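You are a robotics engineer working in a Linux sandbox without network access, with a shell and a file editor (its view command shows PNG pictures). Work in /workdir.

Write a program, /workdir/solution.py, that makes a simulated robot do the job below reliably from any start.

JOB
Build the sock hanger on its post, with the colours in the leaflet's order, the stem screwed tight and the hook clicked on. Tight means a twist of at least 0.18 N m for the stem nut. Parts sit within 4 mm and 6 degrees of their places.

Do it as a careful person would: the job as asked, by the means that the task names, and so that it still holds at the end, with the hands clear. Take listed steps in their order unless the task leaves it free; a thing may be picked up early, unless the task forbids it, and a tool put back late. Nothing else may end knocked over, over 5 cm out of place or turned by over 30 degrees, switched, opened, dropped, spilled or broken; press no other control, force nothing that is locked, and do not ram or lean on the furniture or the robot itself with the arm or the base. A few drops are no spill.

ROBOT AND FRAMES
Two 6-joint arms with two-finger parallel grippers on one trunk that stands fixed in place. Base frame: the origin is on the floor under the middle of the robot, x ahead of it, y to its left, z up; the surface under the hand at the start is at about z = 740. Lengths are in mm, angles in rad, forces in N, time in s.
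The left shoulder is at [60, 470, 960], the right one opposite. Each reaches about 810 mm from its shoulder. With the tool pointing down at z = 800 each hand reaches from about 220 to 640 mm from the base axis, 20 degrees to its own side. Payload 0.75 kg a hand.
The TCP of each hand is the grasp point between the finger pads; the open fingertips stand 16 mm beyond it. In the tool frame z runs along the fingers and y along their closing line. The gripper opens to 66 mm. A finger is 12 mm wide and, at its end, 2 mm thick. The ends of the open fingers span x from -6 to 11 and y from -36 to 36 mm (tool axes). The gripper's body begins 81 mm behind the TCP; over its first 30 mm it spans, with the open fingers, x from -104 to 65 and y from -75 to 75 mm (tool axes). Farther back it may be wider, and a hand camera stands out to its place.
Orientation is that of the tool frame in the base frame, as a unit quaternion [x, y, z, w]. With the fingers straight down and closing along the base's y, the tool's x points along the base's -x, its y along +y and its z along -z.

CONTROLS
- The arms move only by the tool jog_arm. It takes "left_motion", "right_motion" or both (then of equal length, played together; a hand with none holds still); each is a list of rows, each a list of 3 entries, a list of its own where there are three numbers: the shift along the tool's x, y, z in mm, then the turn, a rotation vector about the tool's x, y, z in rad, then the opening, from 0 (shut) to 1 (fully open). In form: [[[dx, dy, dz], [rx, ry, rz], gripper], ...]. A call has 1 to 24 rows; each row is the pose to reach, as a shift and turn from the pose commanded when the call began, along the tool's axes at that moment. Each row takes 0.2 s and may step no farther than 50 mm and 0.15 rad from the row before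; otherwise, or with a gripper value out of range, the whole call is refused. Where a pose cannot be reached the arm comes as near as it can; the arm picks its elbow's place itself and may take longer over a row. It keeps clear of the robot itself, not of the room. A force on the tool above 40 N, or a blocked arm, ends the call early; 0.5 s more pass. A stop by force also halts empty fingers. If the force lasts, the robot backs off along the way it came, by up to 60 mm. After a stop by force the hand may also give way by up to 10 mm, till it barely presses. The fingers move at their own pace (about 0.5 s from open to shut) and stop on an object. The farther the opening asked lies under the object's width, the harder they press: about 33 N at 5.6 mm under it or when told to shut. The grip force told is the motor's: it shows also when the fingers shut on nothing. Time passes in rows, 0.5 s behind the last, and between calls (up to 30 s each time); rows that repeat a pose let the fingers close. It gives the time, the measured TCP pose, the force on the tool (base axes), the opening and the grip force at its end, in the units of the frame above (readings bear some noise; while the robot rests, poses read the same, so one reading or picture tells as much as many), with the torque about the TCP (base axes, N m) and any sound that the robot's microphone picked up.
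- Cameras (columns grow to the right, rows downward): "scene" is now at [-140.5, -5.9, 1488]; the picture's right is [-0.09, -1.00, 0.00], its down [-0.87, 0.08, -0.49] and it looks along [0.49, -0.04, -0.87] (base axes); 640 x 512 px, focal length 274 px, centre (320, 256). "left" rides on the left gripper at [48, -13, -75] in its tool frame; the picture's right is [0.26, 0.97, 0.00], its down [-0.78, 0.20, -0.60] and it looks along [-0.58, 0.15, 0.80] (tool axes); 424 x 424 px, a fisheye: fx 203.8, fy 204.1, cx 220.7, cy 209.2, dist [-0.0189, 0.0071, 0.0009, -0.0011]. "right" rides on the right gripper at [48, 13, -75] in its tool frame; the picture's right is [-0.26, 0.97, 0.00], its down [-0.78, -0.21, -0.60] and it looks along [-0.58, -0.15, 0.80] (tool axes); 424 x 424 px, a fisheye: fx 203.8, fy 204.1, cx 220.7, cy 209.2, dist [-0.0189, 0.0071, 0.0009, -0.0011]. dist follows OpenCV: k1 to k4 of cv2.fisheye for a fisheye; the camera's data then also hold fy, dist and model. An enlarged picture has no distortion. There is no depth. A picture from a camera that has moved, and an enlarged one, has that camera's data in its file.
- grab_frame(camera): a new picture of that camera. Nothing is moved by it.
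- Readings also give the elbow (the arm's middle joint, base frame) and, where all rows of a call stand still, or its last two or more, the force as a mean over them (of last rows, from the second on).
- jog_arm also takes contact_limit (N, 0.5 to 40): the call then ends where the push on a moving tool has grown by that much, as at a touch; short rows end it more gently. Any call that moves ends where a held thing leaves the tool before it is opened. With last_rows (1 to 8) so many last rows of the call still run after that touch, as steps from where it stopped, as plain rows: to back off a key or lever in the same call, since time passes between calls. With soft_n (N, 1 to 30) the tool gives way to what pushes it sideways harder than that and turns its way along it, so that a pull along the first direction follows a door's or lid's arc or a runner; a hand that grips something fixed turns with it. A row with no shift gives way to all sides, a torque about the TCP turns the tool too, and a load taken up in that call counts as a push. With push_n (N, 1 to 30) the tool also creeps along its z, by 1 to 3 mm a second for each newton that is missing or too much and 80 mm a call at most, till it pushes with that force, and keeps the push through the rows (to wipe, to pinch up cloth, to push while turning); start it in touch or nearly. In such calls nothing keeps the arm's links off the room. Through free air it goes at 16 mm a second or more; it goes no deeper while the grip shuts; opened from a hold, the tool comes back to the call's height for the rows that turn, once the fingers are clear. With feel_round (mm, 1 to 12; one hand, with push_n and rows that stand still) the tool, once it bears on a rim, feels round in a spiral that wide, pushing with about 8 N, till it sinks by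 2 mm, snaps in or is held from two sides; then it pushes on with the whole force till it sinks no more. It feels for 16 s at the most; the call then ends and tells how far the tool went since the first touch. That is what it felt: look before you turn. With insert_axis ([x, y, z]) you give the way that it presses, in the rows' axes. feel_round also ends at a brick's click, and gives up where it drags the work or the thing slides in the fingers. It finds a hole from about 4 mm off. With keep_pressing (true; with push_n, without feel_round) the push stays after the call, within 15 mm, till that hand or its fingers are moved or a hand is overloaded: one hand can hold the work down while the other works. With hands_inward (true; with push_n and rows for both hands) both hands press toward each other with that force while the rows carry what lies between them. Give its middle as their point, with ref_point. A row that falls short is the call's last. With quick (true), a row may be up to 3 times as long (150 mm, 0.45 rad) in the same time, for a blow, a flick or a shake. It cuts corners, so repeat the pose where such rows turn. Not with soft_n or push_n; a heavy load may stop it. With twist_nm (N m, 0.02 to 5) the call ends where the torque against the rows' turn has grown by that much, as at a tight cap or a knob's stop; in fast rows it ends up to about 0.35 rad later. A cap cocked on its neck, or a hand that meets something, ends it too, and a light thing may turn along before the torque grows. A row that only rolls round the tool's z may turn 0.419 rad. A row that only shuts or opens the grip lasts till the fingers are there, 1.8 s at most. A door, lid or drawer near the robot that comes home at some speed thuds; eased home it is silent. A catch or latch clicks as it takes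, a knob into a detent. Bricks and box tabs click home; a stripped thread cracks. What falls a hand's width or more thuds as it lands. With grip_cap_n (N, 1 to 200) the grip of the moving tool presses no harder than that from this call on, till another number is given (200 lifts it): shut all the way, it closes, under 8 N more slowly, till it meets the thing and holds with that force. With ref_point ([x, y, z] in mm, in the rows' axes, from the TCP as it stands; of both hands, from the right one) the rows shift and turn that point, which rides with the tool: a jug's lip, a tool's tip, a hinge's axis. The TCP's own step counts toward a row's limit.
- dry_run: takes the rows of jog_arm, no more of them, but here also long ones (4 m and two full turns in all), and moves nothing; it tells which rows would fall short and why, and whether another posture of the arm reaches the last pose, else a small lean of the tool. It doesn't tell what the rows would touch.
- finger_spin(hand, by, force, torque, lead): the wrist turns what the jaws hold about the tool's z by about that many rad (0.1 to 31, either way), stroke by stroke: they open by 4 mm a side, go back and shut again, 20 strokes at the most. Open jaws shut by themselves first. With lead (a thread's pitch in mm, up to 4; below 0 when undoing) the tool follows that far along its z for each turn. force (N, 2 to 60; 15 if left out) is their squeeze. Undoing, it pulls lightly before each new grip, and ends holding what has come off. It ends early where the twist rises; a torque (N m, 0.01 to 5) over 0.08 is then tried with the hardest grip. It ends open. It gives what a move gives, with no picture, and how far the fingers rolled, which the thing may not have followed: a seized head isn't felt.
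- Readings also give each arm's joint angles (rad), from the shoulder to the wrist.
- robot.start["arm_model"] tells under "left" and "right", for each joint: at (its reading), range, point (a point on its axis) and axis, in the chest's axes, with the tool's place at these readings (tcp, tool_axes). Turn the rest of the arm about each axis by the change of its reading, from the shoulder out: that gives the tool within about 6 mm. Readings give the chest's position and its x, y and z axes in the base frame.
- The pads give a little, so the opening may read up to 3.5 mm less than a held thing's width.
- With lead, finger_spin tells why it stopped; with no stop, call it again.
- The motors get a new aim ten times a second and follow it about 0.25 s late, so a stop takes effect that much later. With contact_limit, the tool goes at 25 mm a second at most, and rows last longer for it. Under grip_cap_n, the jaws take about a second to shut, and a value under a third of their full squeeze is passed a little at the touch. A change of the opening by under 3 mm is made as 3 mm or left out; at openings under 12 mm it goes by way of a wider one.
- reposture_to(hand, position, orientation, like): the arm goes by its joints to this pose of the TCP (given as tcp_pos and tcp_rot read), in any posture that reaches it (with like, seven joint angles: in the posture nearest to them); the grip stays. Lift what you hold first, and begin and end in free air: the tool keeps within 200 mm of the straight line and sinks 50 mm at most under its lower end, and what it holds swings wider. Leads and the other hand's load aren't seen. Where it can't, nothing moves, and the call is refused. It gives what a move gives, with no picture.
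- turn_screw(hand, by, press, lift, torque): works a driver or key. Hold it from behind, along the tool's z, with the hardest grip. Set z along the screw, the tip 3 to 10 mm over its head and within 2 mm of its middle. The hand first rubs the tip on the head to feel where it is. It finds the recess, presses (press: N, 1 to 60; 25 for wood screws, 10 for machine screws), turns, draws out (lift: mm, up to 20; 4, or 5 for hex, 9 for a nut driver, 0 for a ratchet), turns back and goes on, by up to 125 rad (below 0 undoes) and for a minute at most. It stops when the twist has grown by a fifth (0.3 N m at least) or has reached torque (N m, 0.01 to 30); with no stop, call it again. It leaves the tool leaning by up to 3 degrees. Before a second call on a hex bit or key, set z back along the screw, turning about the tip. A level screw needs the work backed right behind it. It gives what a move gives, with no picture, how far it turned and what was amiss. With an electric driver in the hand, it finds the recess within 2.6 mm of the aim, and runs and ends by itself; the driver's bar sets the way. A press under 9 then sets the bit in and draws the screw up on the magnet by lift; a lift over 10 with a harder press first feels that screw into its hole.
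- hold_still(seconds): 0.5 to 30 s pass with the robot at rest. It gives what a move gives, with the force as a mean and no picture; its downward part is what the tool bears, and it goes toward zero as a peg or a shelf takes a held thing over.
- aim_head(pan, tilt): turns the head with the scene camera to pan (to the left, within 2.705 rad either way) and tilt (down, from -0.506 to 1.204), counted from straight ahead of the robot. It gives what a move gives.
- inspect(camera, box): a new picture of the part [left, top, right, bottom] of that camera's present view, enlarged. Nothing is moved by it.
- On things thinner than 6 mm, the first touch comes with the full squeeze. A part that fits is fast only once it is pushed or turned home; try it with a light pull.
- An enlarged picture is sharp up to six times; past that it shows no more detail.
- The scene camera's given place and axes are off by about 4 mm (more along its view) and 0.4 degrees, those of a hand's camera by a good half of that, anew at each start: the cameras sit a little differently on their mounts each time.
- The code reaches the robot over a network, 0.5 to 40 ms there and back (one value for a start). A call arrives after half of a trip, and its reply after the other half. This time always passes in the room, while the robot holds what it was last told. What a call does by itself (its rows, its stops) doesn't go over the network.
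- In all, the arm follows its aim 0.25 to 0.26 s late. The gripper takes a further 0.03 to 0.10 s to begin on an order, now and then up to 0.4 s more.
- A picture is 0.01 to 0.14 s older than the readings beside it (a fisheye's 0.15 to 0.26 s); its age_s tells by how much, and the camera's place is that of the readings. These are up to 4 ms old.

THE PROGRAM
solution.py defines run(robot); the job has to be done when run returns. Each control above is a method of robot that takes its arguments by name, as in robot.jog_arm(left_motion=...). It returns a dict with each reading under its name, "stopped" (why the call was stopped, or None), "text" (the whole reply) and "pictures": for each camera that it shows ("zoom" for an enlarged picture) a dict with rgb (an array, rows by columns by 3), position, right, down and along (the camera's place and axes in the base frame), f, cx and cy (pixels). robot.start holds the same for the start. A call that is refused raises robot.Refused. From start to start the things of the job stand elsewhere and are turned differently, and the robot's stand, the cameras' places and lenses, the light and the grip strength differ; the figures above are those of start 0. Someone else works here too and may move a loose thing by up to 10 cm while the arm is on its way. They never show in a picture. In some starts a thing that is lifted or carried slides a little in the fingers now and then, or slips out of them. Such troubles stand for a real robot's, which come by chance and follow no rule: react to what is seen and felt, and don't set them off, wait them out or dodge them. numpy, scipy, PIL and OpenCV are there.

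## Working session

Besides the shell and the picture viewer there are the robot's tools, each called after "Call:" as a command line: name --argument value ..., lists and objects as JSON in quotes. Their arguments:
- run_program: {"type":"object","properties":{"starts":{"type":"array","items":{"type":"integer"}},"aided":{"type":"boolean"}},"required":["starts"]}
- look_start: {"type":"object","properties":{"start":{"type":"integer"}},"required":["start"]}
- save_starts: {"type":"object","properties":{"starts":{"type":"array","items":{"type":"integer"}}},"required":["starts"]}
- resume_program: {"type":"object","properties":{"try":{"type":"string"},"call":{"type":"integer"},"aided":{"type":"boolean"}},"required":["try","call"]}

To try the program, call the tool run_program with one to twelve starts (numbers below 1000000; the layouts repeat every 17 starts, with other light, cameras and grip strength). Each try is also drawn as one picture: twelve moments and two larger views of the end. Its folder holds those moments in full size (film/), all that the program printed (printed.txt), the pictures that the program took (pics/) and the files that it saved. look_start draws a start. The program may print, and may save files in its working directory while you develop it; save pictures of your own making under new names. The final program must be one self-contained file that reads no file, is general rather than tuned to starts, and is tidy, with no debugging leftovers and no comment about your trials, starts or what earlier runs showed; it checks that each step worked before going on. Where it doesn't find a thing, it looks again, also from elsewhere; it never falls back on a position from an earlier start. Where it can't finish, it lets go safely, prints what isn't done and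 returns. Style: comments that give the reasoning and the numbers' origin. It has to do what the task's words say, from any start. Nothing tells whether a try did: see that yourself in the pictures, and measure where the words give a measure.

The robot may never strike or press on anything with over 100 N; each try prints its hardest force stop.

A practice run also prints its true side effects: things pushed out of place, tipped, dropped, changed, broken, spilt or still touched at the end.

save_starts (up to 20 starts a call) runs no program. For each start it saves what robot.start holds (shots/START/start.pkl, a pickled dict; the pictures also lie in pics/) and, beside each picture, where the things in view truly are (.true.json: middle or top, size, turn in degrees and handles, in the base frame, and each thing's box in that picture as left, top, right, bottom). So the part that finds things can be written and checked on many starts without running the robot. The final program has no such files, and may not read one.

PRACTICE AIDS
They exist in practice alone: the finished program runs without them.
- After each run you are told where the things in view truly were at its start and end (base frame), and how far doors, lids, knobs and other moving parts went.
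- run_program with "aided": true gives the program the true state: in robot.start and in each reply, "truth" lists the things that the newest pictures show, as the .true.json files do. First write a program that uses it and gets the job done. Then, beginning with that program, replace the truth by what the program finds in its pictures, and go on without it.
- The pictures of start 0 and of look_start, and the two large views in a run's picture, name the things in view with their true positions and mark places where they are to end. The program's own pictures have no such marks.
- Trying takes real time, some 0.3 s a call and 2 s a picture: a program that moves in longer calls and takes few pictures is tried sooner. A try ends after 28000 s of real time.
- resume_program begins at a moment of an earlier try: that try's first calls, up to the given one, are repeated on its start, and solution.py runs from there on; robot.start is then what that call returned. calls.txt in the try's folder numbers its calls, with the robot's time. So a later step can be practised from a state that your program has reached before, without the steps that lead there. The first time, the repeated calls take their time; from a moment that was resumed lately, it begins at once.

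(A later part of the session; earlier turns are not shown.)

Call:
run_program --starts '[0]'

```text
start 0: the program ran to its end; ended at 20 s after 26 calls; force stops 0; side effects: none; picture: runs/003_start0/film.png
truly, at the start (base frame, mm): blue peg arm middle [375.0, 234.0, 785.0], turned -5.0 degrees; green peg arm middle [382.0, -327.0, 785.0], turned -5.0 degrees; yellow peg arm middle [383.0, 322.0, 785.0], turned -5.0 degrees; pink peg arm middle [374.0, -415.0, 785.0], turned -5.0 degrees; blue peg arm middle [386.0, -283.0, 785.0], turned -5.0 degrees; green peg arm middle [379.0, 278.0, 785.0], turned -5.0 degrees; yellow peg arm middle [378.0, -371.0, 785.0], turned -5.0 degrees; pink peg arm middle [372.0, 190.0, 785.0], turned -5.0 degrees; locking disc middle [576.0, 58.0, 749.0], turned -144.0 degrees; stem nut middle [301.0, -145.0, 754.0], turned 4.0 degrees; swivel hook middle [652.0, -121.0, 747.0], turned -64.0 degrees; eight-sided hub middle [430.0, 0.0, 831.0], turned -90.0 degrees; arm rack middle [352.0, 258.0, 774.0], turned -95.0 degrees; arm rack middle [355.0, -347.0, 774.0], turned -95.0 degrees; peg board middle [515.0, -310.0, 751.0], turned -90.0 degrees
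truly, at the end (base frame, mm): blue peg arm middle [375.0, 234.0, 785.0], turned -5.0 degrees; green peg arm middle [382.0, -327.0, 785.0], turned -5.0 degrees; yellow peg arm middle [383.0, 322.0, 785.0], turned -5.0 degrees; pink peg arm middle [374.0, -415.0, 785.0], turned -5.0 degrees; blue peg arm middle [386.0, -283.0, 785.0], turned -5.0 degrees; green peg arm middle [379.0, 278.0, 785.0], turned -5.0 degrees; yellow peg arm middle [378.0, -371.0, 785.0], turned -5.0 degrees; pink peg arm middle [372.0, 190.0, 785.0], turned -5.0 degrees; locking disc middle [576.0, 58.0, 749.0], turned -144.0 degrees; stem nut middle [301.0, -145.0, 754.0], turned 4.0 degrees; swivel hook middle [652.0, -121.0, 747.0], turned -64.0 degrees; arm rack middle [355.0, -347.0, 774.0], turned -95.0 degrees; eight-sided hub middle [430.0, -1.0, 831.0], turned -90.0 degrees; arm rack middle [352.0, 258.0, 774.0], turned -95.0 degrees; peg board middle [515.0, -310.0, 751.0], turned -90.0 degrees
0, 1.0, -0.005, -0.004]
left_force: [8.6, -1.3, 1.9]
left_wrist_torque: [0.1, 0.34, -0.04]
left_grip_width: 66.0
left_grasp_force: 0.0
left_joint angles: [0.07, -0.265, 0.0, 2.058, 0.01, 1.358, 0.066]
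left_elbow: [39.1, 471.1, 1265.1]
right_tcp_pos: [308.1, -172.3, 1074.4]
right_tcp_rot: [-0.002, 1.0, -0.006, -0.005]
right_force: [2.6, 3.0, 3.4]
right_wrist_torque: [-0.23, 0.07, 0.01]
right_grip_width: 66.0
right_grasp_force: 0.0
right_joint angles: [0.876, 0.108, 0.0, 1.388, 0.002, 1.662, 0.871]
right_elbow: [118.9, -400.0, 1252.1]
left joints allow a turn about the tool's z of: [2.967, -2.967]
chest position: [-0.0, 0.1, 959.9]
chest axes: [[1.0, 0.0, 0.0], [0.0, 1.0, 0.0], [0.0, 0.0, 1.0]]
head pan, tilt: [-0.091, 1.054]
dict_keys([])
right t 5.5 cmd [ 330. -450. 1000.] err [ 0.3  0.7 -2.7] rot [0.34 0.34 0.11] F [9.1, 0.5, 2.9] stop None w 66.0
right t 8.4 cmd [ 301. -145.  900.] err [-1.  -0.7  1.9] rot [-0.11  0.23  0.23] F [-5.8, -7.1, 0.3] stop None w 66.0
right t 9.5 cmd [ 301. -145.  810.] err [2.5 3.6 6.9] rot [ 0.46 -0.34  0.  ] F [1.0, 1.0, 4.9] stop None w 66.0
2.59 times; it has an f, cx and cy of its own
{'position': array([ 255.8, -129.3,  891.3]), 'right': array([0.26, 0.97, 0.01]), 'down': array([ 0.77, -0.21,  0.6 ]), 'along': array([ 0.58, -0.15, -0.8 ]), 'f': 527.3, 'cx': 214.1, 'cy': 335.3, 'age_s': 0.19, 'rgb': (424, 424, 3)}
right t 11.1 cmd [ 301. -145.  950.] err [ -2.1  -2.1 -10. ] rot [-0.92  0.8   0.11] F [-0.3, 0.5, -6.3] stop None w 66.0
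right t 13.1 cmd [430.   0. 950.] err [-17.3 -16.1  -0.2] rot [0.   0.11 0.11] F [-6.1, -7.3, 0.1] stop None w 66.0
right t 14.1 cmd [430.   0. 900.] err [-18.5 -18.3 -15.7] rot [-1.15  1.15  0.11] F [18.7, 24.5, -0.3] stop None w 66.0
0.48 times; it has an f, cx and cy of its own
{'position': array([365.4,  -4. , 960.2]), 'right': array([ 0.25,  0.97, -0.02]), 'down': array([ 0.79, -0.19,  0.59]), 'along': array([ 0.56, -0.17, -0.81]), 'f': 98.8, 'cx': 211.8, 'cy': 211.8, 'age_s': 0.195, 'rgb': (424, 424, 3)}
right t 15.1 cmd [430.   0. 950.] err [-17.7 -17.1   0.3] rot [0.   0.11 0.23] F [-7.2, -10.1, -1.2] stop None w 66.0
right t 16.0 cmd [ 652. -121.  900.] err [-213.3   86.1   44.5] rot [ 0.    0.11 -0.34] F [-4.8, -4.8, 0.5] stop None w 66.0
right t 17.3 cmd [ 622. -121.  810.] err [-215.5   86.4   30.6] rot [-0.92  0.8   0.11] F [13.1, 17.8, -0.7] stop None w 66.0
right t 19.5 cmd [ 515. -310.  900.] err [-215.4   91.2   40.1] rot [0.   0.11 0.11] F [8.3, 8.4, -1.3] stop None w 66.0
```

```bash
cd /workdir; d=$(ls -d runs/* | tail -1); cat $d/printed.txt; ls $d/pics | grep png; cat $d/calls.txt
```

```text
left t 2.9 cmd [ 330.  450. 1000.] err [-0.9 -1.  -0.5] rot [-0.57  0.46  0.  ] F [8.6, -1.3, 1.9] stop None w 66.0
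time_s: 2.9
left_tcp_pos: [329.1, 449.0, 999.5]
left_tcp_rot: [0.0, 1.0, -0.005, -0.004]
left_force: [8.6, -1.3, 1.9]
left_wrist_torque: [0.1, 0.34, -0.04]
left_grip_width: 66.0
left_grasp_force: 0.0
left_joint angles: [0.07, -0.265, 0.0, 2.058, 0.01, 1.358, 0.066]
left_elbow: [39.1, 471.1, 1265.1]
right_tcp_pos: [308.1, -172.3, 1074.4]
right_tcp_rot: [-0.002, 1.0, -0.006, -0.005]
right_force: [2.6, 3.0, 3.4]
right_wrist_torque: [-0.23, 0.07, 0.01]
right_grip_width: 66.0
right_grasp_force: 0.0
right_joint angles: [0.876, 0.108, 0.0, 1.388, 0.002, 1.662, 0.871]
right_elbow: [118.9, -400.0, 1252.1]
left joints allow a turn about the tool's z of: [2.967, -2.967]
chest position: [-0.0, 0.1, 959.9]
chest axes: [[1.0, 0.0, 0.0], [0.0, 1.0, 0.0], [0.0, 0.0, 1.0]]
head pan, tilt: [-0.091, 1.054]
dict_keys([])
right t 5.5 cmd [ 330. -450. 1000.] err [ 0.3  0.7 -2.7] rot [0.34 0.34 0.11] F [9.1, 0.5, 2.9] stop None w 66.0
right t 8.4 cmd [ 301. -145.  900.] err [-1.  -0.7  1.9] rot [-0.11  0.23  0.23] F [-5.8, -7.1, 0.3] stop None w 66.0
right t 9.5 cmd [ 301. -145.  810.] err [2.5 3.6 6.9] rot [ 0.46 -0.34  0.  ] F [1.0, 1.0, 4.9] stop None w 66.0
2.59 times; it has an f, cx and cy of its own
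{'position': array([ 255.8, -129.3,  891.3]), 'right': array([0.26, 0.97, 0.01]), 'down': array([ 0.77, -0.21,  0.6 ]), 'along': array([ 0.58, -0.15, -0.8 ]), 'f': 527.3, 'cx': 214.1, 'cy': 335.3, 'age_s': 0.19, 'rgb': (424, 424, 3)}
right t 11.1 cmd [ 301. -145.  950.] err [ -2.1  -2.1 -10. ] rot [-0.92  0.8   0.11] F [-0.3, 0.5, -6.3] stop None w 66.0
right t 13.1 cmd [430.   0. 950.] err [-17.3 -16.1  -0.2] rot [0.   0.11 0.11] F [-6.1, -7.3, 0.1] stop None w 66.0
right t 14.1 cmd [430.   0. 900.] err [-18.5 -18.3 -15.7] rot [-1.15  1.15  0.11] F [18.7, 24.5, -0.3] stop None w 66.0
0.48 times; it has an f, cx and cy of its own
{'position': array([365.4,  -4. , 960.2]), 'right': array([ 0.25,  0.97, -0.02]), 'down': array([ 0.79, -0.19,  0.59]), 'along': array([ 0.56, -0.17, -0.81]), 'f': 98.8, 'cx': 211.8, 'cy': 211.8, 'age_s': 0.195, 'rgb': (424, 424, 3)}
right t 15.1 cmd [430.   0. 950.] err [-17.7 -17.1   0.3] rot [0.   0.11 0.23] F [-7.2, -10.1, -1.2] stop None w 66.0
right t 16.0 cmd [ 652. -121.  900.] err [-213.3   86.1   44.5] rot [ 0.    0.11 -0.34] F [-4.8, -4.8, 0.5] stop None w 66.0
right t 17.3 cmd [ 622. -121.  810.] err [-215.5   86.4   30.6] rot [-0.92  0.8   0.11] F [13.1, 17.8, -0.7] stop None w 66.0
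right t 19.5 cmd [ 515. -310.  900.] err [-215.4   91.2   40.1] rot [0.   0.11 0.11] F [8.3, 8.4, -1.3] stop None w 66.0
000_left.png
000_right.png
000_scene.png
004_scene.png
005_zoom.png
006_zoom.png
007_zoom.png
008_zoom.png
009_zoom.png
012_right.png
013_zoom.png
018_right.png
019_zoom.png
020_zoom.png
025_right.png
026_zoom.png
028_right.png
029_zoom.png
1 2.9 s jog_arm
2 5.5 s jog_arm
3 5.5 s grab_frame
4 5.5 s inspect
5 5.5 s inspect
6 5.6 s inspect
7 5.6 s inspect
8 5.6 s inspect
9 8.4 s jog_arm
10 9.5 s jog_arm
11 9.5 s grab_frame
12 9.5 s inspect
13 11.1 s jog_arm
14 13.1 s jog_arm
15 14.1 s jog_arm
16 14.1 s grab_frame
17 14.1 s inspect
18 14.2 s inspect
19 15.1 s jog_arm
20 16.0 s jog_arm
21 17.3 s jog_arm
22 17.4 s grab_frame
23 17.4 s inspect
24 19.5 s jog_arm
25 19.5 s grab_frame
26 19.5 s inspect
```

```bash
cd /workdir; cat > dev/mont.py <<'EOF'
import sys, cv2, numpy as np
# usage: mont.py out cols scale files...
out,cols,sc=sys.argv[1],int(sys.argv[2]),float(sys.argv[3])
ims=[]
for f in sys.argv[4:]:
    im=cv2.imread(f); im=cv2.resize(im,None,fx=sc,fy=sc,interpolation=cv2.INTER_AREA if sc<1 else cv2.INTER_CUBIC)
    cv2.putText(im,f.split('/')[-1][:-4],(3,12),0,0.4,(0,255,255),1); ims.append(im)
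H=max(i.shape[0] for i in ims);W=max(i.shape[1] for i in ims)
rows=(len(ims)+cols-1)//cols
g=np.zeros((rows*H,cols*W,3),np.uint8)
for k,i in enumerate(ims): g[k//cols*H:k//cols*H+i.shape[0],k%cols*W:k%cols*W+i.shape[1]]=i
cv2.imwrite(out,g)
EOF
p=runs/003_start0/pics; python3 dev/mont.py pics/m.png 2 1 $p/00[6789]_zoom.png;  python3 dev/mont.py pics/m2.png 3 1 $p/012_right.png $p/013_zoom.png $p/018_right.png $p/019_zoom.png $p/020_zoom.png $p/025_right.png
```

```text
(no output)
```

View /workdir/pics/m.png

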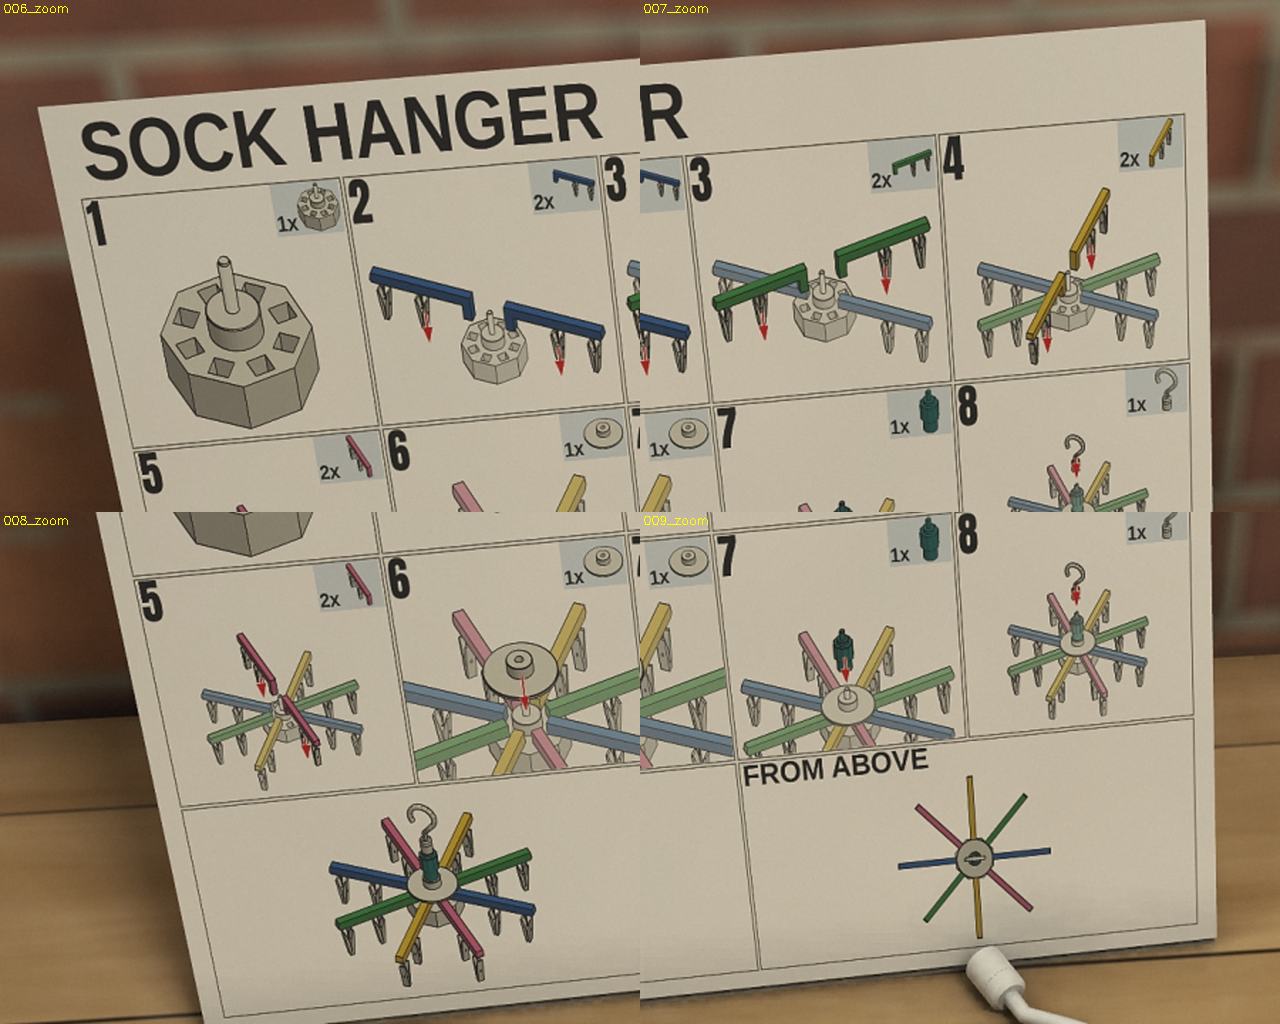

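View /workdir/pics/m2.png

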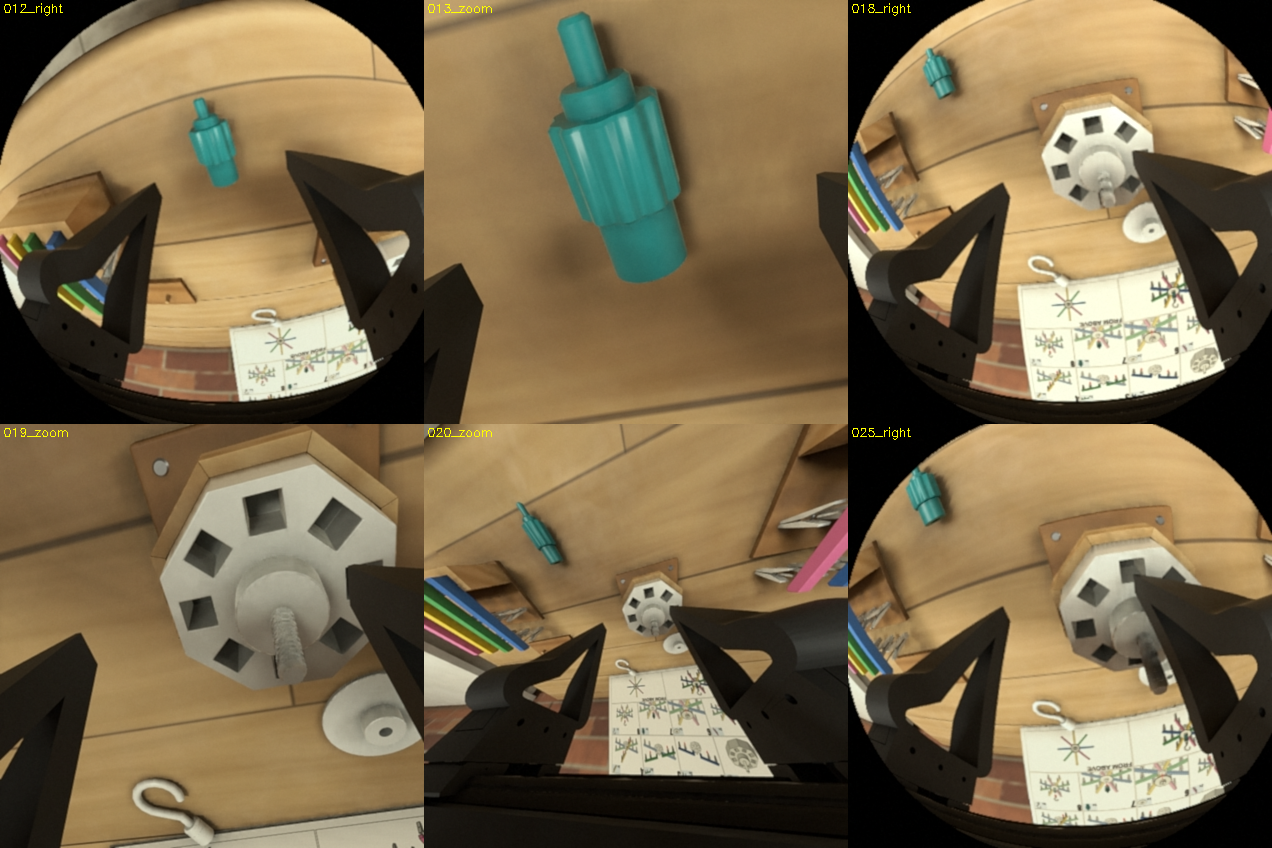

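```bash
cd /workdir; df -h . | tail -1; cat > dev/lib0.py <<'EOF'
import numpy as np, cv2, pickle
from scipy.spatial.transform import Rotation as Rot
np.set_printoptions(precision=2, suppress=True, linewidth=200)
DOWN=np.diag([-1.,1.,-1.])
def Rz(a): c,s=np.cos(a),np.sin(a); return np.array([[c,-s,0],[s,c,0],[0,0,1.]])
def Ry(a): c,s=np.cos(a),np.sin(a); return np.array([[c,0,s],[0,1.,0],[-s,0,c]])
def Rx(a): c,s=np.cos(a),np.sin(a); return np.array([[1.,0,0],[0,c,-s],[0,s,c]])
def rv(R): return Rot.from_matrix(R).as_rotvec()
def Rv(v): return Rot.from_rotvec(v).as_matrix()
D=np.pi/180
SIDE={'left':-1,'right':1}
L1,L2,L3,A0=305.94,300.,199.7,0.1974
def fk(h,q):
    s=SIDE[h]; S=np.array([60,-470*s,960.]); W=Rz(s*q[0])
    e=S+W@Ry(q[1]+A0)@[0,0,L1]; F=W@Ry(q[1]+q[2]); w=e+F@[0,0,L2]
    R=F@Rz(s*q[3])@Ry(q[4])@Rz(s*q[5])
    return w+R[:,2]*L3,R
def jac(h,q):
    p,R=fk(h,q); J=np.zeros((6,6))
    for i in range(6):
        d=np.zeros(6); d[i]=1e-5; a,A=fk(h,q+d); J[:3,i]=(a-p)/1e-5; J[3:,i]=rv(A@R.T)/1e-5
    return J
def ik(h,p,R):
    s=SIDE[h]; w=p-R[:,2]*L3-[60,-470*s,960.]; d=np.linalg.norm(w)
    if d>L1+L2: return None
    az=np.arctan2(w[1],w[0]); el=np.arctan2(np.hypot(w[0],w[1]),w[2])
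    a=np.arccos((L1*L1+d*d-L2*L2)/(2*L1*d)); b=np.arccos((L2*L2+d*d-L1*L1)/(2*L2*d))
    q1=el-a-A0; f=el+b
    M=(Rz(az)@Ry(f)).T@R
    return np.array([s*az,q1,f-q1,s*np.arctan2(M[1,2],M[0,2]),np.arccos(np.clip(M[2,2],-1,1)),s*np.arctan2(M[2,1],-M[2,0])])
def tool(az,tilt):
    """-x of the tool points to azimuth az; fingers lean that way by tilt"""
    return Rz(az)@Ry(np.pi-tilt)
class Bot:
    def __init__(s,robot):
        s.r=robot; s.last=robot.start; s.log=[]
        s.cmd={h:s.read(h) for h in('left','right')}
        s.g={'left':1.,'right':1.}
    def read(s,h):
        return np.array(s.last[h+'_tcp_pos'],float), Rot.from_quat(s.last[h+'_tcp_rot']).as_matrix()
    def rec(s,kind,h,r,**k):
        s.log.append(dict(kind=kind,h=h,cmd=dict(s.cmd),r={a:b for a,b in r.items() if a not in('pictures','text')},**k))
    def move(s,h,p,R,g=None,step=30,rstep=0.12,hold=0,quiet=False,**kw):
        p=np.array(p,float)
        if g is not None: s.g[h]=g
        p0,R0=s.cmd[h]
        w=rv(R0.T@R); n=int(max(1,np.ceil(max(np.linalg.norm(p-p0)/step,np.linalg.norm(w)/rstep))))
        poses=[(p0+(p-p0)*(i+1)/n,R0@Rv(w*(i+1)/n)) for i in range(n)]+[(p,R)]*hold
        if any(ik(h,*x) is None for x in poses): print('UNREACHABLE',h,p); return None
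        while poses:
            ch,poses=poses[:24],poses[24:]
            p0,R0=s.cmd[h]
            rows=[[list(R0.T@(q-p0)),list(rv(R0.T@Q)),s.g[h]] for q,Q in ch]
            s.last=s.r.jog_arm(**{h+'_motion':rows},**kw)
            s.cmd[h]=ch[-1]
        s.rec('move',h,s.last)
        a,A=s.read(h)
        if not quiet or s.last['stopped']: print(h,'t',s.last['time_s'],'cmd',p,'err',a-p,'rot',rv(A@R.T)/D,'F',s.last[h+'_force'],'stop',s.last['stopped'],'w',s.last[h+'_grip_width'])
        return s.last
    def zoom(s,cam,box,tag=''):
        r=s.r.inspect(camera=cam,box=[int(x) for x in box]); s.rec('pic',cam,s.last,pic=r['pictures']['zoom'],tag=tag,box=box); return r['pictures']['zoom']
    def look(s,h,P,half,tag=''):
        p,R=s.read(h); sg=SIDE[h]
        C=p+R@[48,13*sg,-75]; A=R@np.array([[-.26*sg,.97,0],[-.78,-.21*sg,-.6],[-.58,-.15*sg,.8]]).T
        v=A.T@(np.array(P)-C); th=np.arctan2(np.hypot(v[0],v[1]),v[2]); u=v[:2]/np.hypot(v[0],v[1])*th*204+[220,209]
        u=np.clip(u,half,424-half)
        return s.zoom(h,[u[0]-half,u[1]-half,u[0]+half,u[1]+half],tag)
    def save(s): pickle.dump(s.log,open('log.pkl','wb'))
EOF
cat dev/lib0.py > solution.py; cat >> solution.py <<'EOF'
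def run(robot):
    b=Bot(robot)
    H=np.array([430,0,835.])
    b.move('left',[330,450,1000],DOWN)
    b.move('right',[330,-450,1000],DOWN)
    b.zoom('scene',[265,165,345,245],'hub')
    for h in('right','left'):
        s=SIDE[h]
        for az,tilt,d,up in[(50,20,60,40),(50,40,50,40),(50,0,70,50),(90,10,90,20),(10,10,90,20),(0,40,30,50),(90,40,30,50),(130,0,110,30),(-30,0,110,30),(50,60,70,50),(50,20,160,100),(50,0,200,0),(50,20,60,40)]:
            a=az*D*s
            p=H-d*np.array([np.cos(a),np.sin(a),0])+[0,0,up+20]
            if az in(130,-30): p=H+[-80,-80*s,up+20]
            if b.move(h,p+[-10,-10*s,20],tool(a,tilt*D),quiet=True) is None: continue
            if b.move(h,p,tool(a,tilt*D),hold=1) is None: continue
            b.look(h,H,80,'hub')
        # small steps for the dead band
        p,R=b.cmd[h]
        for ax in range(3):
            for k in [1,2,3,4,6,8,12,16,12,8,4,0,-4,-8,-4,0]:
                q=p.copy(); q[ax]+=k*(1 if ax==2 else -1 if ax==0 else -s)
                b.move(h,q,R,quiet=True)
        b.move(h,[330,-450*s,1000],DOWN)
    b.save()
EOF
```

```text
/dev/vda        252G  1.4G   80G   2% /
```

Call:
run_program --starts '[0]'

```text
start 0: the program ran to its end; ended at 168 s after 179 calls; force stops 0; side effects: none; picture: runs/004_start0/film.png
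truly, at the start (base frame, mm): blue peg arm middle [375.0, 234.0, 785.0], turned -5.0 degrees; green peg arm middle [382.0, -327.0, 785.0], turned -5.0 degrees; yellow peg arm middle [383.0, 322.0, 785.0], turned -5.0 degrees; pink peg arm middle [374.0, -415.0, 785.0], turned -5.0 degrees; blue peg arm middle [386.0, -283.0, 785.0], turned -5.0 degrees; green peg arm middle [379.0, 278.0, 785.0], turned -5.0 degrees; yellow peg arm middle [378.0, -371.0, 785.0], turned -5.0 degrees; pink peg arm middle [372.0, 190.0, 785.0], turned -5.0 degrees; locking disc middle [576.0, 58.0, 749.0], turned -144.0 degrees; stem nut middle [301.0, -145.0, 754.0], turned 4.0 degrees; swivel hook middle [652.0, -121.0, 747.0], turned -64.0 degrees; eight-sided hub middle [430.0, 0.0, 831.0], turned -90.0 degrees; arm rack middle [352.0, 258.0, 774.0], turned -95.0 degrees; arm rack middle [355.0, -347.0, 774.0], turned -95.0 degrees; peg board middle [515.0, -310.0, 751.0], turned -90.0 degrees
truly, at the end (base frame, mm): blue peg arm middle [375.0, 234.0, 785.0], turned -5.0 degrees; green peg arm middle [382.0, -327.0, 785.0], turned -5.0 degrees; yellow peg arm middle [382.0, 322.0, 785.0], turned -5.0 degrees; pink peg arm middle [374.0, -415.0, 785.0], turned -5.0 degrees; blue peg arm middle [386.0, -283.0, 785.0], turned -5.0 degrees; green peg arm middle [379.0, 278.0, 785.0], turned -5.0 degrees; yellow peg arm middle [378.0, -371.0, 785.0], turned -5.0 degrees; pink peg arm middle [372.0, 190.0, 785.0], turned -5.0 degrees; locking disc middle [576.0, 58.0, 749.0], turned -144.0 degrees; stem nut middle [301.0, -145.0, 754.0], turned 4.0 degrees; swivel hook middle [652.0, -121.0, 747.0], turned -64.0 degrees; arm rack middle [352.0, 258.0, 774.0], turned -95.0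 degrees; eight-sided hub middle [430.0, 0.0, 831.0], turned -90.0 degrees; leaflet middle [789.0, 6.0, 873.0], turned -87.0 degrees; peg board middle [515.0, -310.0, 751.0], turned -90.0 degrees; arm rack middle [355.0, -347.0, 774.0], turned -95.0 degrees
  0.01] F [-5.6, -6.6, 4.5] stop None w 66.0
right t 44.1 cmd [ 327.15 -122.57  955.  ] err [ 58.05  68.67 -46.6 ] rot [ 24.33 -20.63   0.23] F [-8.0, -6.8, 2.8] stop None w 66.0
right t 46.1 cmd [ 301.44 -153.21  855.  ] err [ 99.36 116.41  35.7 ] rot [ 38.55 -32.01   0.39] F [-6.0, -5.6, 4.2] stop None w 66.0
right t 49.2 cmd [391.43 -45.96 895.  ] err [ 47.07  55.66 127.4 ] rot [ 37.48 -31.04   0.19] F [-9.1, -7.6, 0.6] stop None w 66.0
right t 85.5 cmd [ 330. -450. 1000.] err [112.1 433.2  -2.4] rot [ 30.19 -61.01  40.26] F [7.9, 7.7, -4.3] stop None w 66.0
left t 89.8 cmd [391.43  45.96 895.  ] err [2.47 3.54 5.9 ] rot [-0.58 -0.11  1.09] F [-6.8, 10.1, 6.0] stop None w 66.0
left t 92.0 cmd [397.86  38.3  895.  ] err [-1.06  2.6   0.9 ] rot [0.21 0.32 0.04] F [-6.2, 7.0, 2.3] stop None w 66.0
left t 94.7 cmd [385.    53.62 905.  ] err [2.7  3.88 5.5 ] rot [-0.15 -0.31  0.46] F [-8.2, 12.3, 3.5] stop None w 66.0
left t 97.3 cmd [430.  90. 875.] err [ 4.5  1.1 10.9] rot [-0.96 -0.4   1.91] F [-4.4, 4.0, 5.9] stop None w 66.0
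left t 101.2 cmd [341.37  15.63 875.  ] err [29.43 16.57 13.3 ] rot [-1.02 -1.17  6.01] F [-2.2, 17.0, 10.5] stop None w 66.0
left t 103.5 cmd [400.   0. 905.] err [26.6 31.8  4.3] rot [-0.91  0.41  6.87] F [-4.3, 23.3, -0.2] stop None w 66.0
left t 107.8 cmd [430.  30. 905.] err [-4.3  5.1  7.5] rot [0.08 0.28 0.07] F [-8.2, 6.9, 2.7] stop None w 66.0
left t 110.5 cmd [340.  90. 905.] err [52.7 37.1 16.4] rot [-1.99 -1.44 13.34] F [1.7, -2.5, 1.1] stop stopped in row 9 (left hand): the arm was blocked (hand on the other arm); the commanded pose is now the measured one w 66.0
left t 111.4 cmd [350.  80. 885.] err [58.8 39.7 24.9] rot [-2.93 -1.87 13.24] F [-7.3, 9.5, 7.0] stop None w 66.0
left t 117.7 cmd [350.  80. 885.] err [52.3 39.6 20. ] rot [-2.07 -1.15 13.94] F [-8.1, 6.3, 0.2] stop None w 66.0
left t 122.1 cmd [385.    53.62 905.  ] err [56.8  48.58 20.  ] rot [-2.14 -1.03 13.73] F [-5.4, 4.9, 3.8] stop None w 66.0
left t 124.1 cmd [327.15 122.57 955.  ] err [118.55 -17.67 -24.5 ] rot [-24.06 -24.62  13.91] F [-7.1, 5.2, 2.8] stop None w 66.0
left t 126.4 cmd [301.44 153.21 855.  ] err [161.66 -62.71 -28.6 ] rot [-24.1  -24.65  13.62] F [-7.0, 6.9, 2.3] stop None w 66.0
left t 129.1 cmd [391.43  45.96 895.  ] err [144.87 -13.16  41.7 ] rot [-24.07 -24.32  13.43] F [-9.1, 10.2, 1.6] stop None w 66.0
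left t 168.3 cmd [ 330.  450. 1000.] err [  57.2  -41.6 -177.2] rot [-24.62 -24.62  13.88] F [5.6, -0.1, -2.8] stop None w 66.0
```

```bash
cd /workdir; d=$(ls -d runs/* | tail -1); ls $d; python3 dev/mont.py pics/m.png 6 0.5 $(ls $d/pics/*zoom.png | tail -n +2)
```

```text
calls.txt
film
film.png
log.pkl
pics
printed.txt
solution.py
```

View /workdir/pics/m.png

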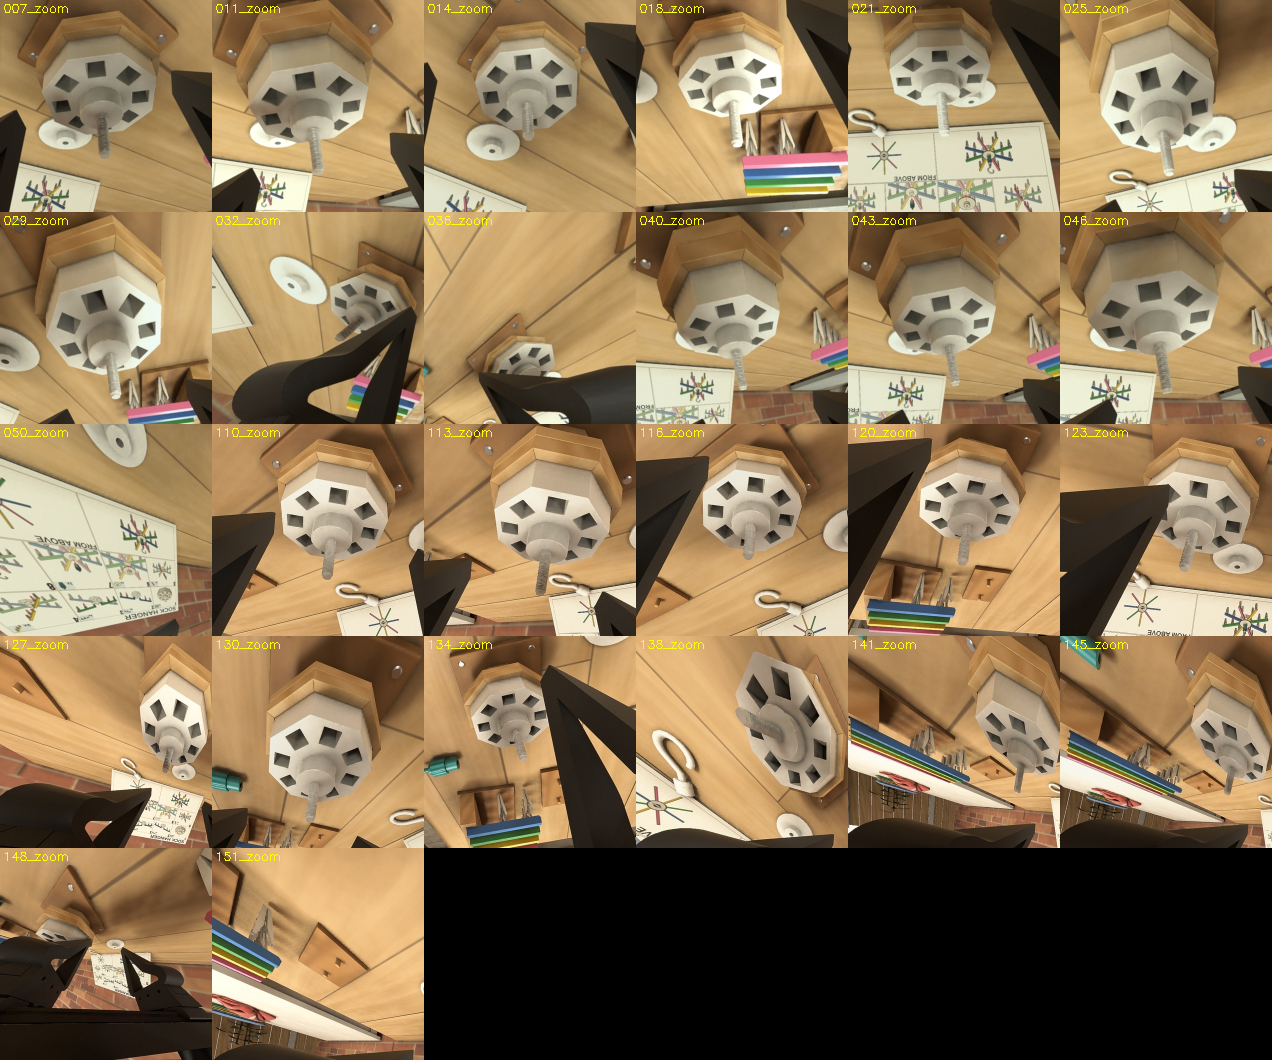

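```bash
cd /workdir; head -14 runs/004_start0/printed.txt; cat > dev/a1.py <<'EOF'
exec(open('dev/lib0.py').read())
np.set_printoptions(precision=3)
L=pickle.load(open('runs/004_start0/log.pkl','rb'))
n=0
for e in L:
    if e['kind']!='move': continue
    h=e['h']; r=e['r']; q=np.delete(r[h+'_joint angles'],2); p,R=fk(h,q)
    qc=ik(h,*e['cmd'][h]); F=np.r_[r[h+'_force'],np.array(r[h+'_wrist_torque'])*1000]
    tau=jac(h,q).T@F/1000
    if n<26: print(h[0],r['time_s'],'fk',(p-r[h+'_tcp_pos']).round(1),'q',q.round(2),'dq',((qc-q)*1000).round(0),'tau',tau.round(2))
    n+=1
EOF
python3 dev/a1.py
```

```text
left t 3.0 cmd [ 330.  450. 1000.] err [-0.6 -1.3 -0.5] rot [-0.46  0.57 -0.11] F [8.6, -1.4, 1.9] stop None w 66.0
right t 5.5 cmd [ 330. -450. 1000.] err [-0.2  0.2 -2.5] rot [0.46 0.69 0.  ] F [9.8, 0.9, 3.0] stop None w 66.0
right t 9.8 cmd [391.43 -45.96 895.  ] err [-2.63 -0.54 -0.7 ] rot [-0.43  0.21  0.2 ] F [-7.3, -9.1, 0.8] stop None w 66.0
right t 11.8 cmd [397.86 -38.3  895.  ] err [-1.96 -1.2   1.1 ] rot [-0.47  0.19  0.08] F [-7.3, -8.2, 1.2] stop None w 66.0
right t 14.5 cmd [385.   -53.62 905.  ] err [-2.1   0.62  3.2 ] rot [-0.46  0.17  0.16] F [-9.6, -11.6, 0.1] stop None w 66.0
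right t 17.2 cmd [430. -90. 875.] err [-1.6 -2.1  0.7] rot [-0.51  0.42 -0.13] F [-10.8, -9.7, 0.3] stop None w 66.0
right t 21.0 cmd [341.37 -15.63 875.  ] err [-4.27 -2.27  0.  ] rot [-0.52  0.05 -0.14] F [-6.9, -13.6, 0.6] stop None w 66.0
right t 23.5 cmd [400.   0. 905.] err [-2.4 -1.7  1.8] rot [-0.32  0.12 -0.12] F [-6.9, -12.9, 2.1] stop None w 66.0
right t 27.8 cmd [430. -30. 905.] err [-3.  -1.5  0.2] rot [-0.16  0.46  0.17] F [-9.8, -8.6, 1.4] stop None w 66.0
right t 31.2 cmd [350. -80. 885.] err [-3.3 -2.1  2. ] rot [-0.16  0.2  -0.41] F [-7.8, -10.8, 1.0] stop None w 66.0
right t 37.4 cmd [350. -80. 885.] err [-2.9 -1.7  1.4] rot [-0.3   0.2  -0.02] F [-8.0, -10.6, 0.6] stop None w 66.0
right t 42.0 cmd [385.   -53.62 905.  ] err [-2.6  -0.98  1.8 ] rot [-0.35  0.31  0.01] F [-5.6, -6.6, 4.5] stop None w 66.0
right t 44.1 cmd [ 327.15 -122.57  955.  ] err [ 58.05  68.67 -46.6 ] rot [ 24.33 -20.63   0.23] F [-8.0, -6.8, 2.8] stop None w 66.0
right t 46.1 cmd [ 301.44 -153.21  855.  ] err [ 99.36 116.41  35.7 ] rot [ 38.55 -32.01   0.39] F [-6.0, -5.6, 4.2] stop None w 66.0
l 3.0 fk [ 0.6 -0.2  0.3] q [ 0.07 -0.26  2.05  0.01  1.36  0.07] dq [ 1. -7.  6. -9. -9.  4.] tau [ 0.23  0.17 -2.52  0.07 -1.39 -0.04]
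r 5.5 fk [ 0.6 -0.   0. ] q [ 0.07 -0.26  2.06  0.01  1.35  0.07] dq [  6. -11.   2.  -9.  -3.   8.] tau [ 0.08 -0.21 -3.27 -0.04 -1.72 -0.03]
r 8.8 fk [0.  0.5 0.3] q [ 0.92  0.42  1.52 -0.02  0.87  0.06] dq [ -4.   0.   5.   4. -14.  -9.] tau [0.55 0.81 3.5  0.17 2.32 0.01]
r 9.8 fk [ 0.3 -0.  -0.4] q [ 0.92  0.48  1.48 -0.02  0.84  0.05] dq [-4. -1. -1.  3. -9. -2.] tau [ 0.11  0.63  3.55  0.01  2.43 -0.03]
r 10.9 fk [-0.2  0.4  0.1] q [ 0.92  0.34  1.79 -0.11  0.34  0.14] dq [ -0. -21.  15.   6. -17.  -7.] tau [ 0.22  1.66 -2.67  0.04 -1.52  0.04]
r 11.8 fk [0.2 0.5 0.3] q [ 0.92  0.39  1.76 -0.11  0.3   0.13] dq [ -3.   6.   1.   5. -15.  -3.] tau [ 0.4   0.25  3.24  0.04  1.72 -0.04]
r 13.6 fk [-0.1  0.8 -0.2] q [ 0.92  0.6   1.13 -0.    1.41  0.04] dq [-4. -3.  9.  3. -7.  2.] tau [-0.31  1.59  4.5  -0.15  3.05  0.01]
r 14.5 fk [ 0.   0.  -0.4] q [ 0.91  0.67  1.07 -0.    1.41  0.04] dq [ -5.  -4.  16.   3. -23.  -2.] tau [0.25 0.99 3.98 0.01 3.26 0.01]
r 16.2 fk [ 0.8 -0.5 -0.9] q [ 0.75  0.58  1.32  0.13  1.15 -0.87] dq [ -0. -30.  18.   7. -10.  -7.] tau [-0.54  0.28 -4.22 -0.01 -3.27 -0.01]
r 17.2 fk [ 0.7 -0.  -0. ] q [ 0.75  0.62  1.29  0.14  1.13 -0.87] dq [  1.   2.   1.   3. -12.  -5.] tau [ 0.51  1.35  4.47 -0.09  3.16  0.02]
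r 20.1 fk [-0.3 -0.2 -0.3] q [ 1.08  0.56  1.32 -0.15  1.16  0.95] dq [ -2.   3. -14.  -1.   4.   3.] tau [-0.44  1.53  3.92  0.19  2.27 -0.  ]
r 21.0 fk [0.1 0.2 0. ] q [ 1.07  0.63  1.26 -0.15  1.15  0.95] dq [ -6.   8. -15.   3.  -2.  -7.] tau [-0.73  1.24  4.53  0.18  3.28  0.06]
r 22.6 fk [ 0.2 -0.1 -0.7] q [ 1.16  0.62  1.3  -0.73  1.06  1.46] dq [  3. -19.   5. -14.  -3.  10.] tau [ 0.45  1.56  0.47  0.42 -0.57  0.03]
r 23.5 fk [0.4 0.3 0. ] q [ 1.15  0.66  1.25 -0.74  1.05  1.47] dq [-2.  7. -6. -3. -6.  4.] tau [-1.31 -0.2   3.2   0.58  2.9   0.03]
r 26.9 fk [ 0.6 -0.1 -0.5] q [ 0.7   0.48  1.49  0.73  0.82 -1.29] dq [-3.  5. -5.  6.  3. -7.] tau [ 1.58  0.64  3.43 -0.54  2.02 -0.07]
r 27.8 fk [ 0.3 -0.1 -0.4] q [ 0.7   0.56  1.44  0.75  0.81 -1.31] dq [-0.  5. -7.  2. -8. -2.] tau [ 1.35  0.14  3.34 -0.52  2.48 -0.06]
r 30.2 fk [ 0.2  0.3 -0. ] q [ 0.93  0.48  1.43  0.    1.24 -1.33] dq [  2. -19.   3.  -3.   4.  -3.] tau [-0.8   0.42 -4.12 -0.21 -3.4   0.07]
r 31.2 fk [ 0.5  0.5 -0.2] q [ 0.93  0.52  1.4   0.    1.22 -1.33] dq [ -3.  10. -10.   0.  -3.  -8.] tau [-0.09  0.76  4.02  0.05  2.93  0.02]
r 36.5 fk [0.2 0.3 0.3] q [0.93 0.49 1.42 0.   1.25 1.45] dq [  2. -26.  17.  -0.  -7.   5.] tau [-0.04  0.15 -4.23  0.05 -3.41  0.01]
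r 37.4 fk [ 0.5  0.5 -0. ] q [0.93 0.53 1.39 0.   1.23 1.46] dq [-3.  5. -3. -0. -9. -1.] tau [0.04 0.94 4.1  0.1  2.91 0.02]
r 41.1 fk [-0.2  0.6  0.4] q [ 0.93  0.25  2.11 -2.91  0.25  2.96] dq [ -3. -11.  10. -36.  14.  27.] tau [ 0.39  1.54 -1.97 -0.05  0.26  0.03]
r 42.0 fk [0.1 0.5 0.3] q [ 0.93  0.31  2.08 -2.97  0.29  3.  ] dq [ -5.  11.  -3. -21.  14.  19.] tau [ 0.17 -1.59  1.39  0.07 -0.42  0.06]
r 43.1 fk [0.3 0.4 0. ] q [ 0.93  0.24  2.08 -2.51  0.08  2.54] dq [   -1.  -198.  -221.  2488.   824. -2477.] tau [ 0.64  2.59  0.58 -0.05 -0.23 -0.05]
r 44.1 fk [0.3 0.4 0.5] q [ 0.92  0.3   1.99 -2.5   0.06  2.53] dq [    1.  -194.  -149.  2482.   784. -2468.] tau [ 0.96 -1.18  1.99  0.06 -0.6   0.04]
r 45.0 fk [-0.3  0.2 -0.6] q [ 0.92  0.33  1.98 -2.28  0.04  2.29] dq [    8.   -83.   -84.  2276.   965. -2240.] tau [ 0.61 -1.55  1.31 -0.03 -0.32 -0.03]
r 46.1 fk [ 0.1  0.2 -0.2] q [ 0.91  0.39  1.88 -1.98  0.03  2.  ] dq [    7.   -72.   -30.  1979.   939. -1953.] tau [ 0.58 -1.89  0.88 -0.08 -0.1  -0.09]
```

```bash
cd /workdir; p=runs/004_start0/pics; python3 dev/mont.py pics/m.png 2 1.5 $p/011_zoom.png $p/116_zoom.png; cat $p/011_zoom.json
```

```text
{"position": [332.6, -96.0, 924.1], "right": [-0.6137, 0.7732, 0.1597], "down": [0.2959, 0.0378, 0.9545], "along": [0.7319, 0.633, -0.2519], "f": 407.7, "cx": 217.1, "cy": 391.3, "age_s": 0.176}
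```

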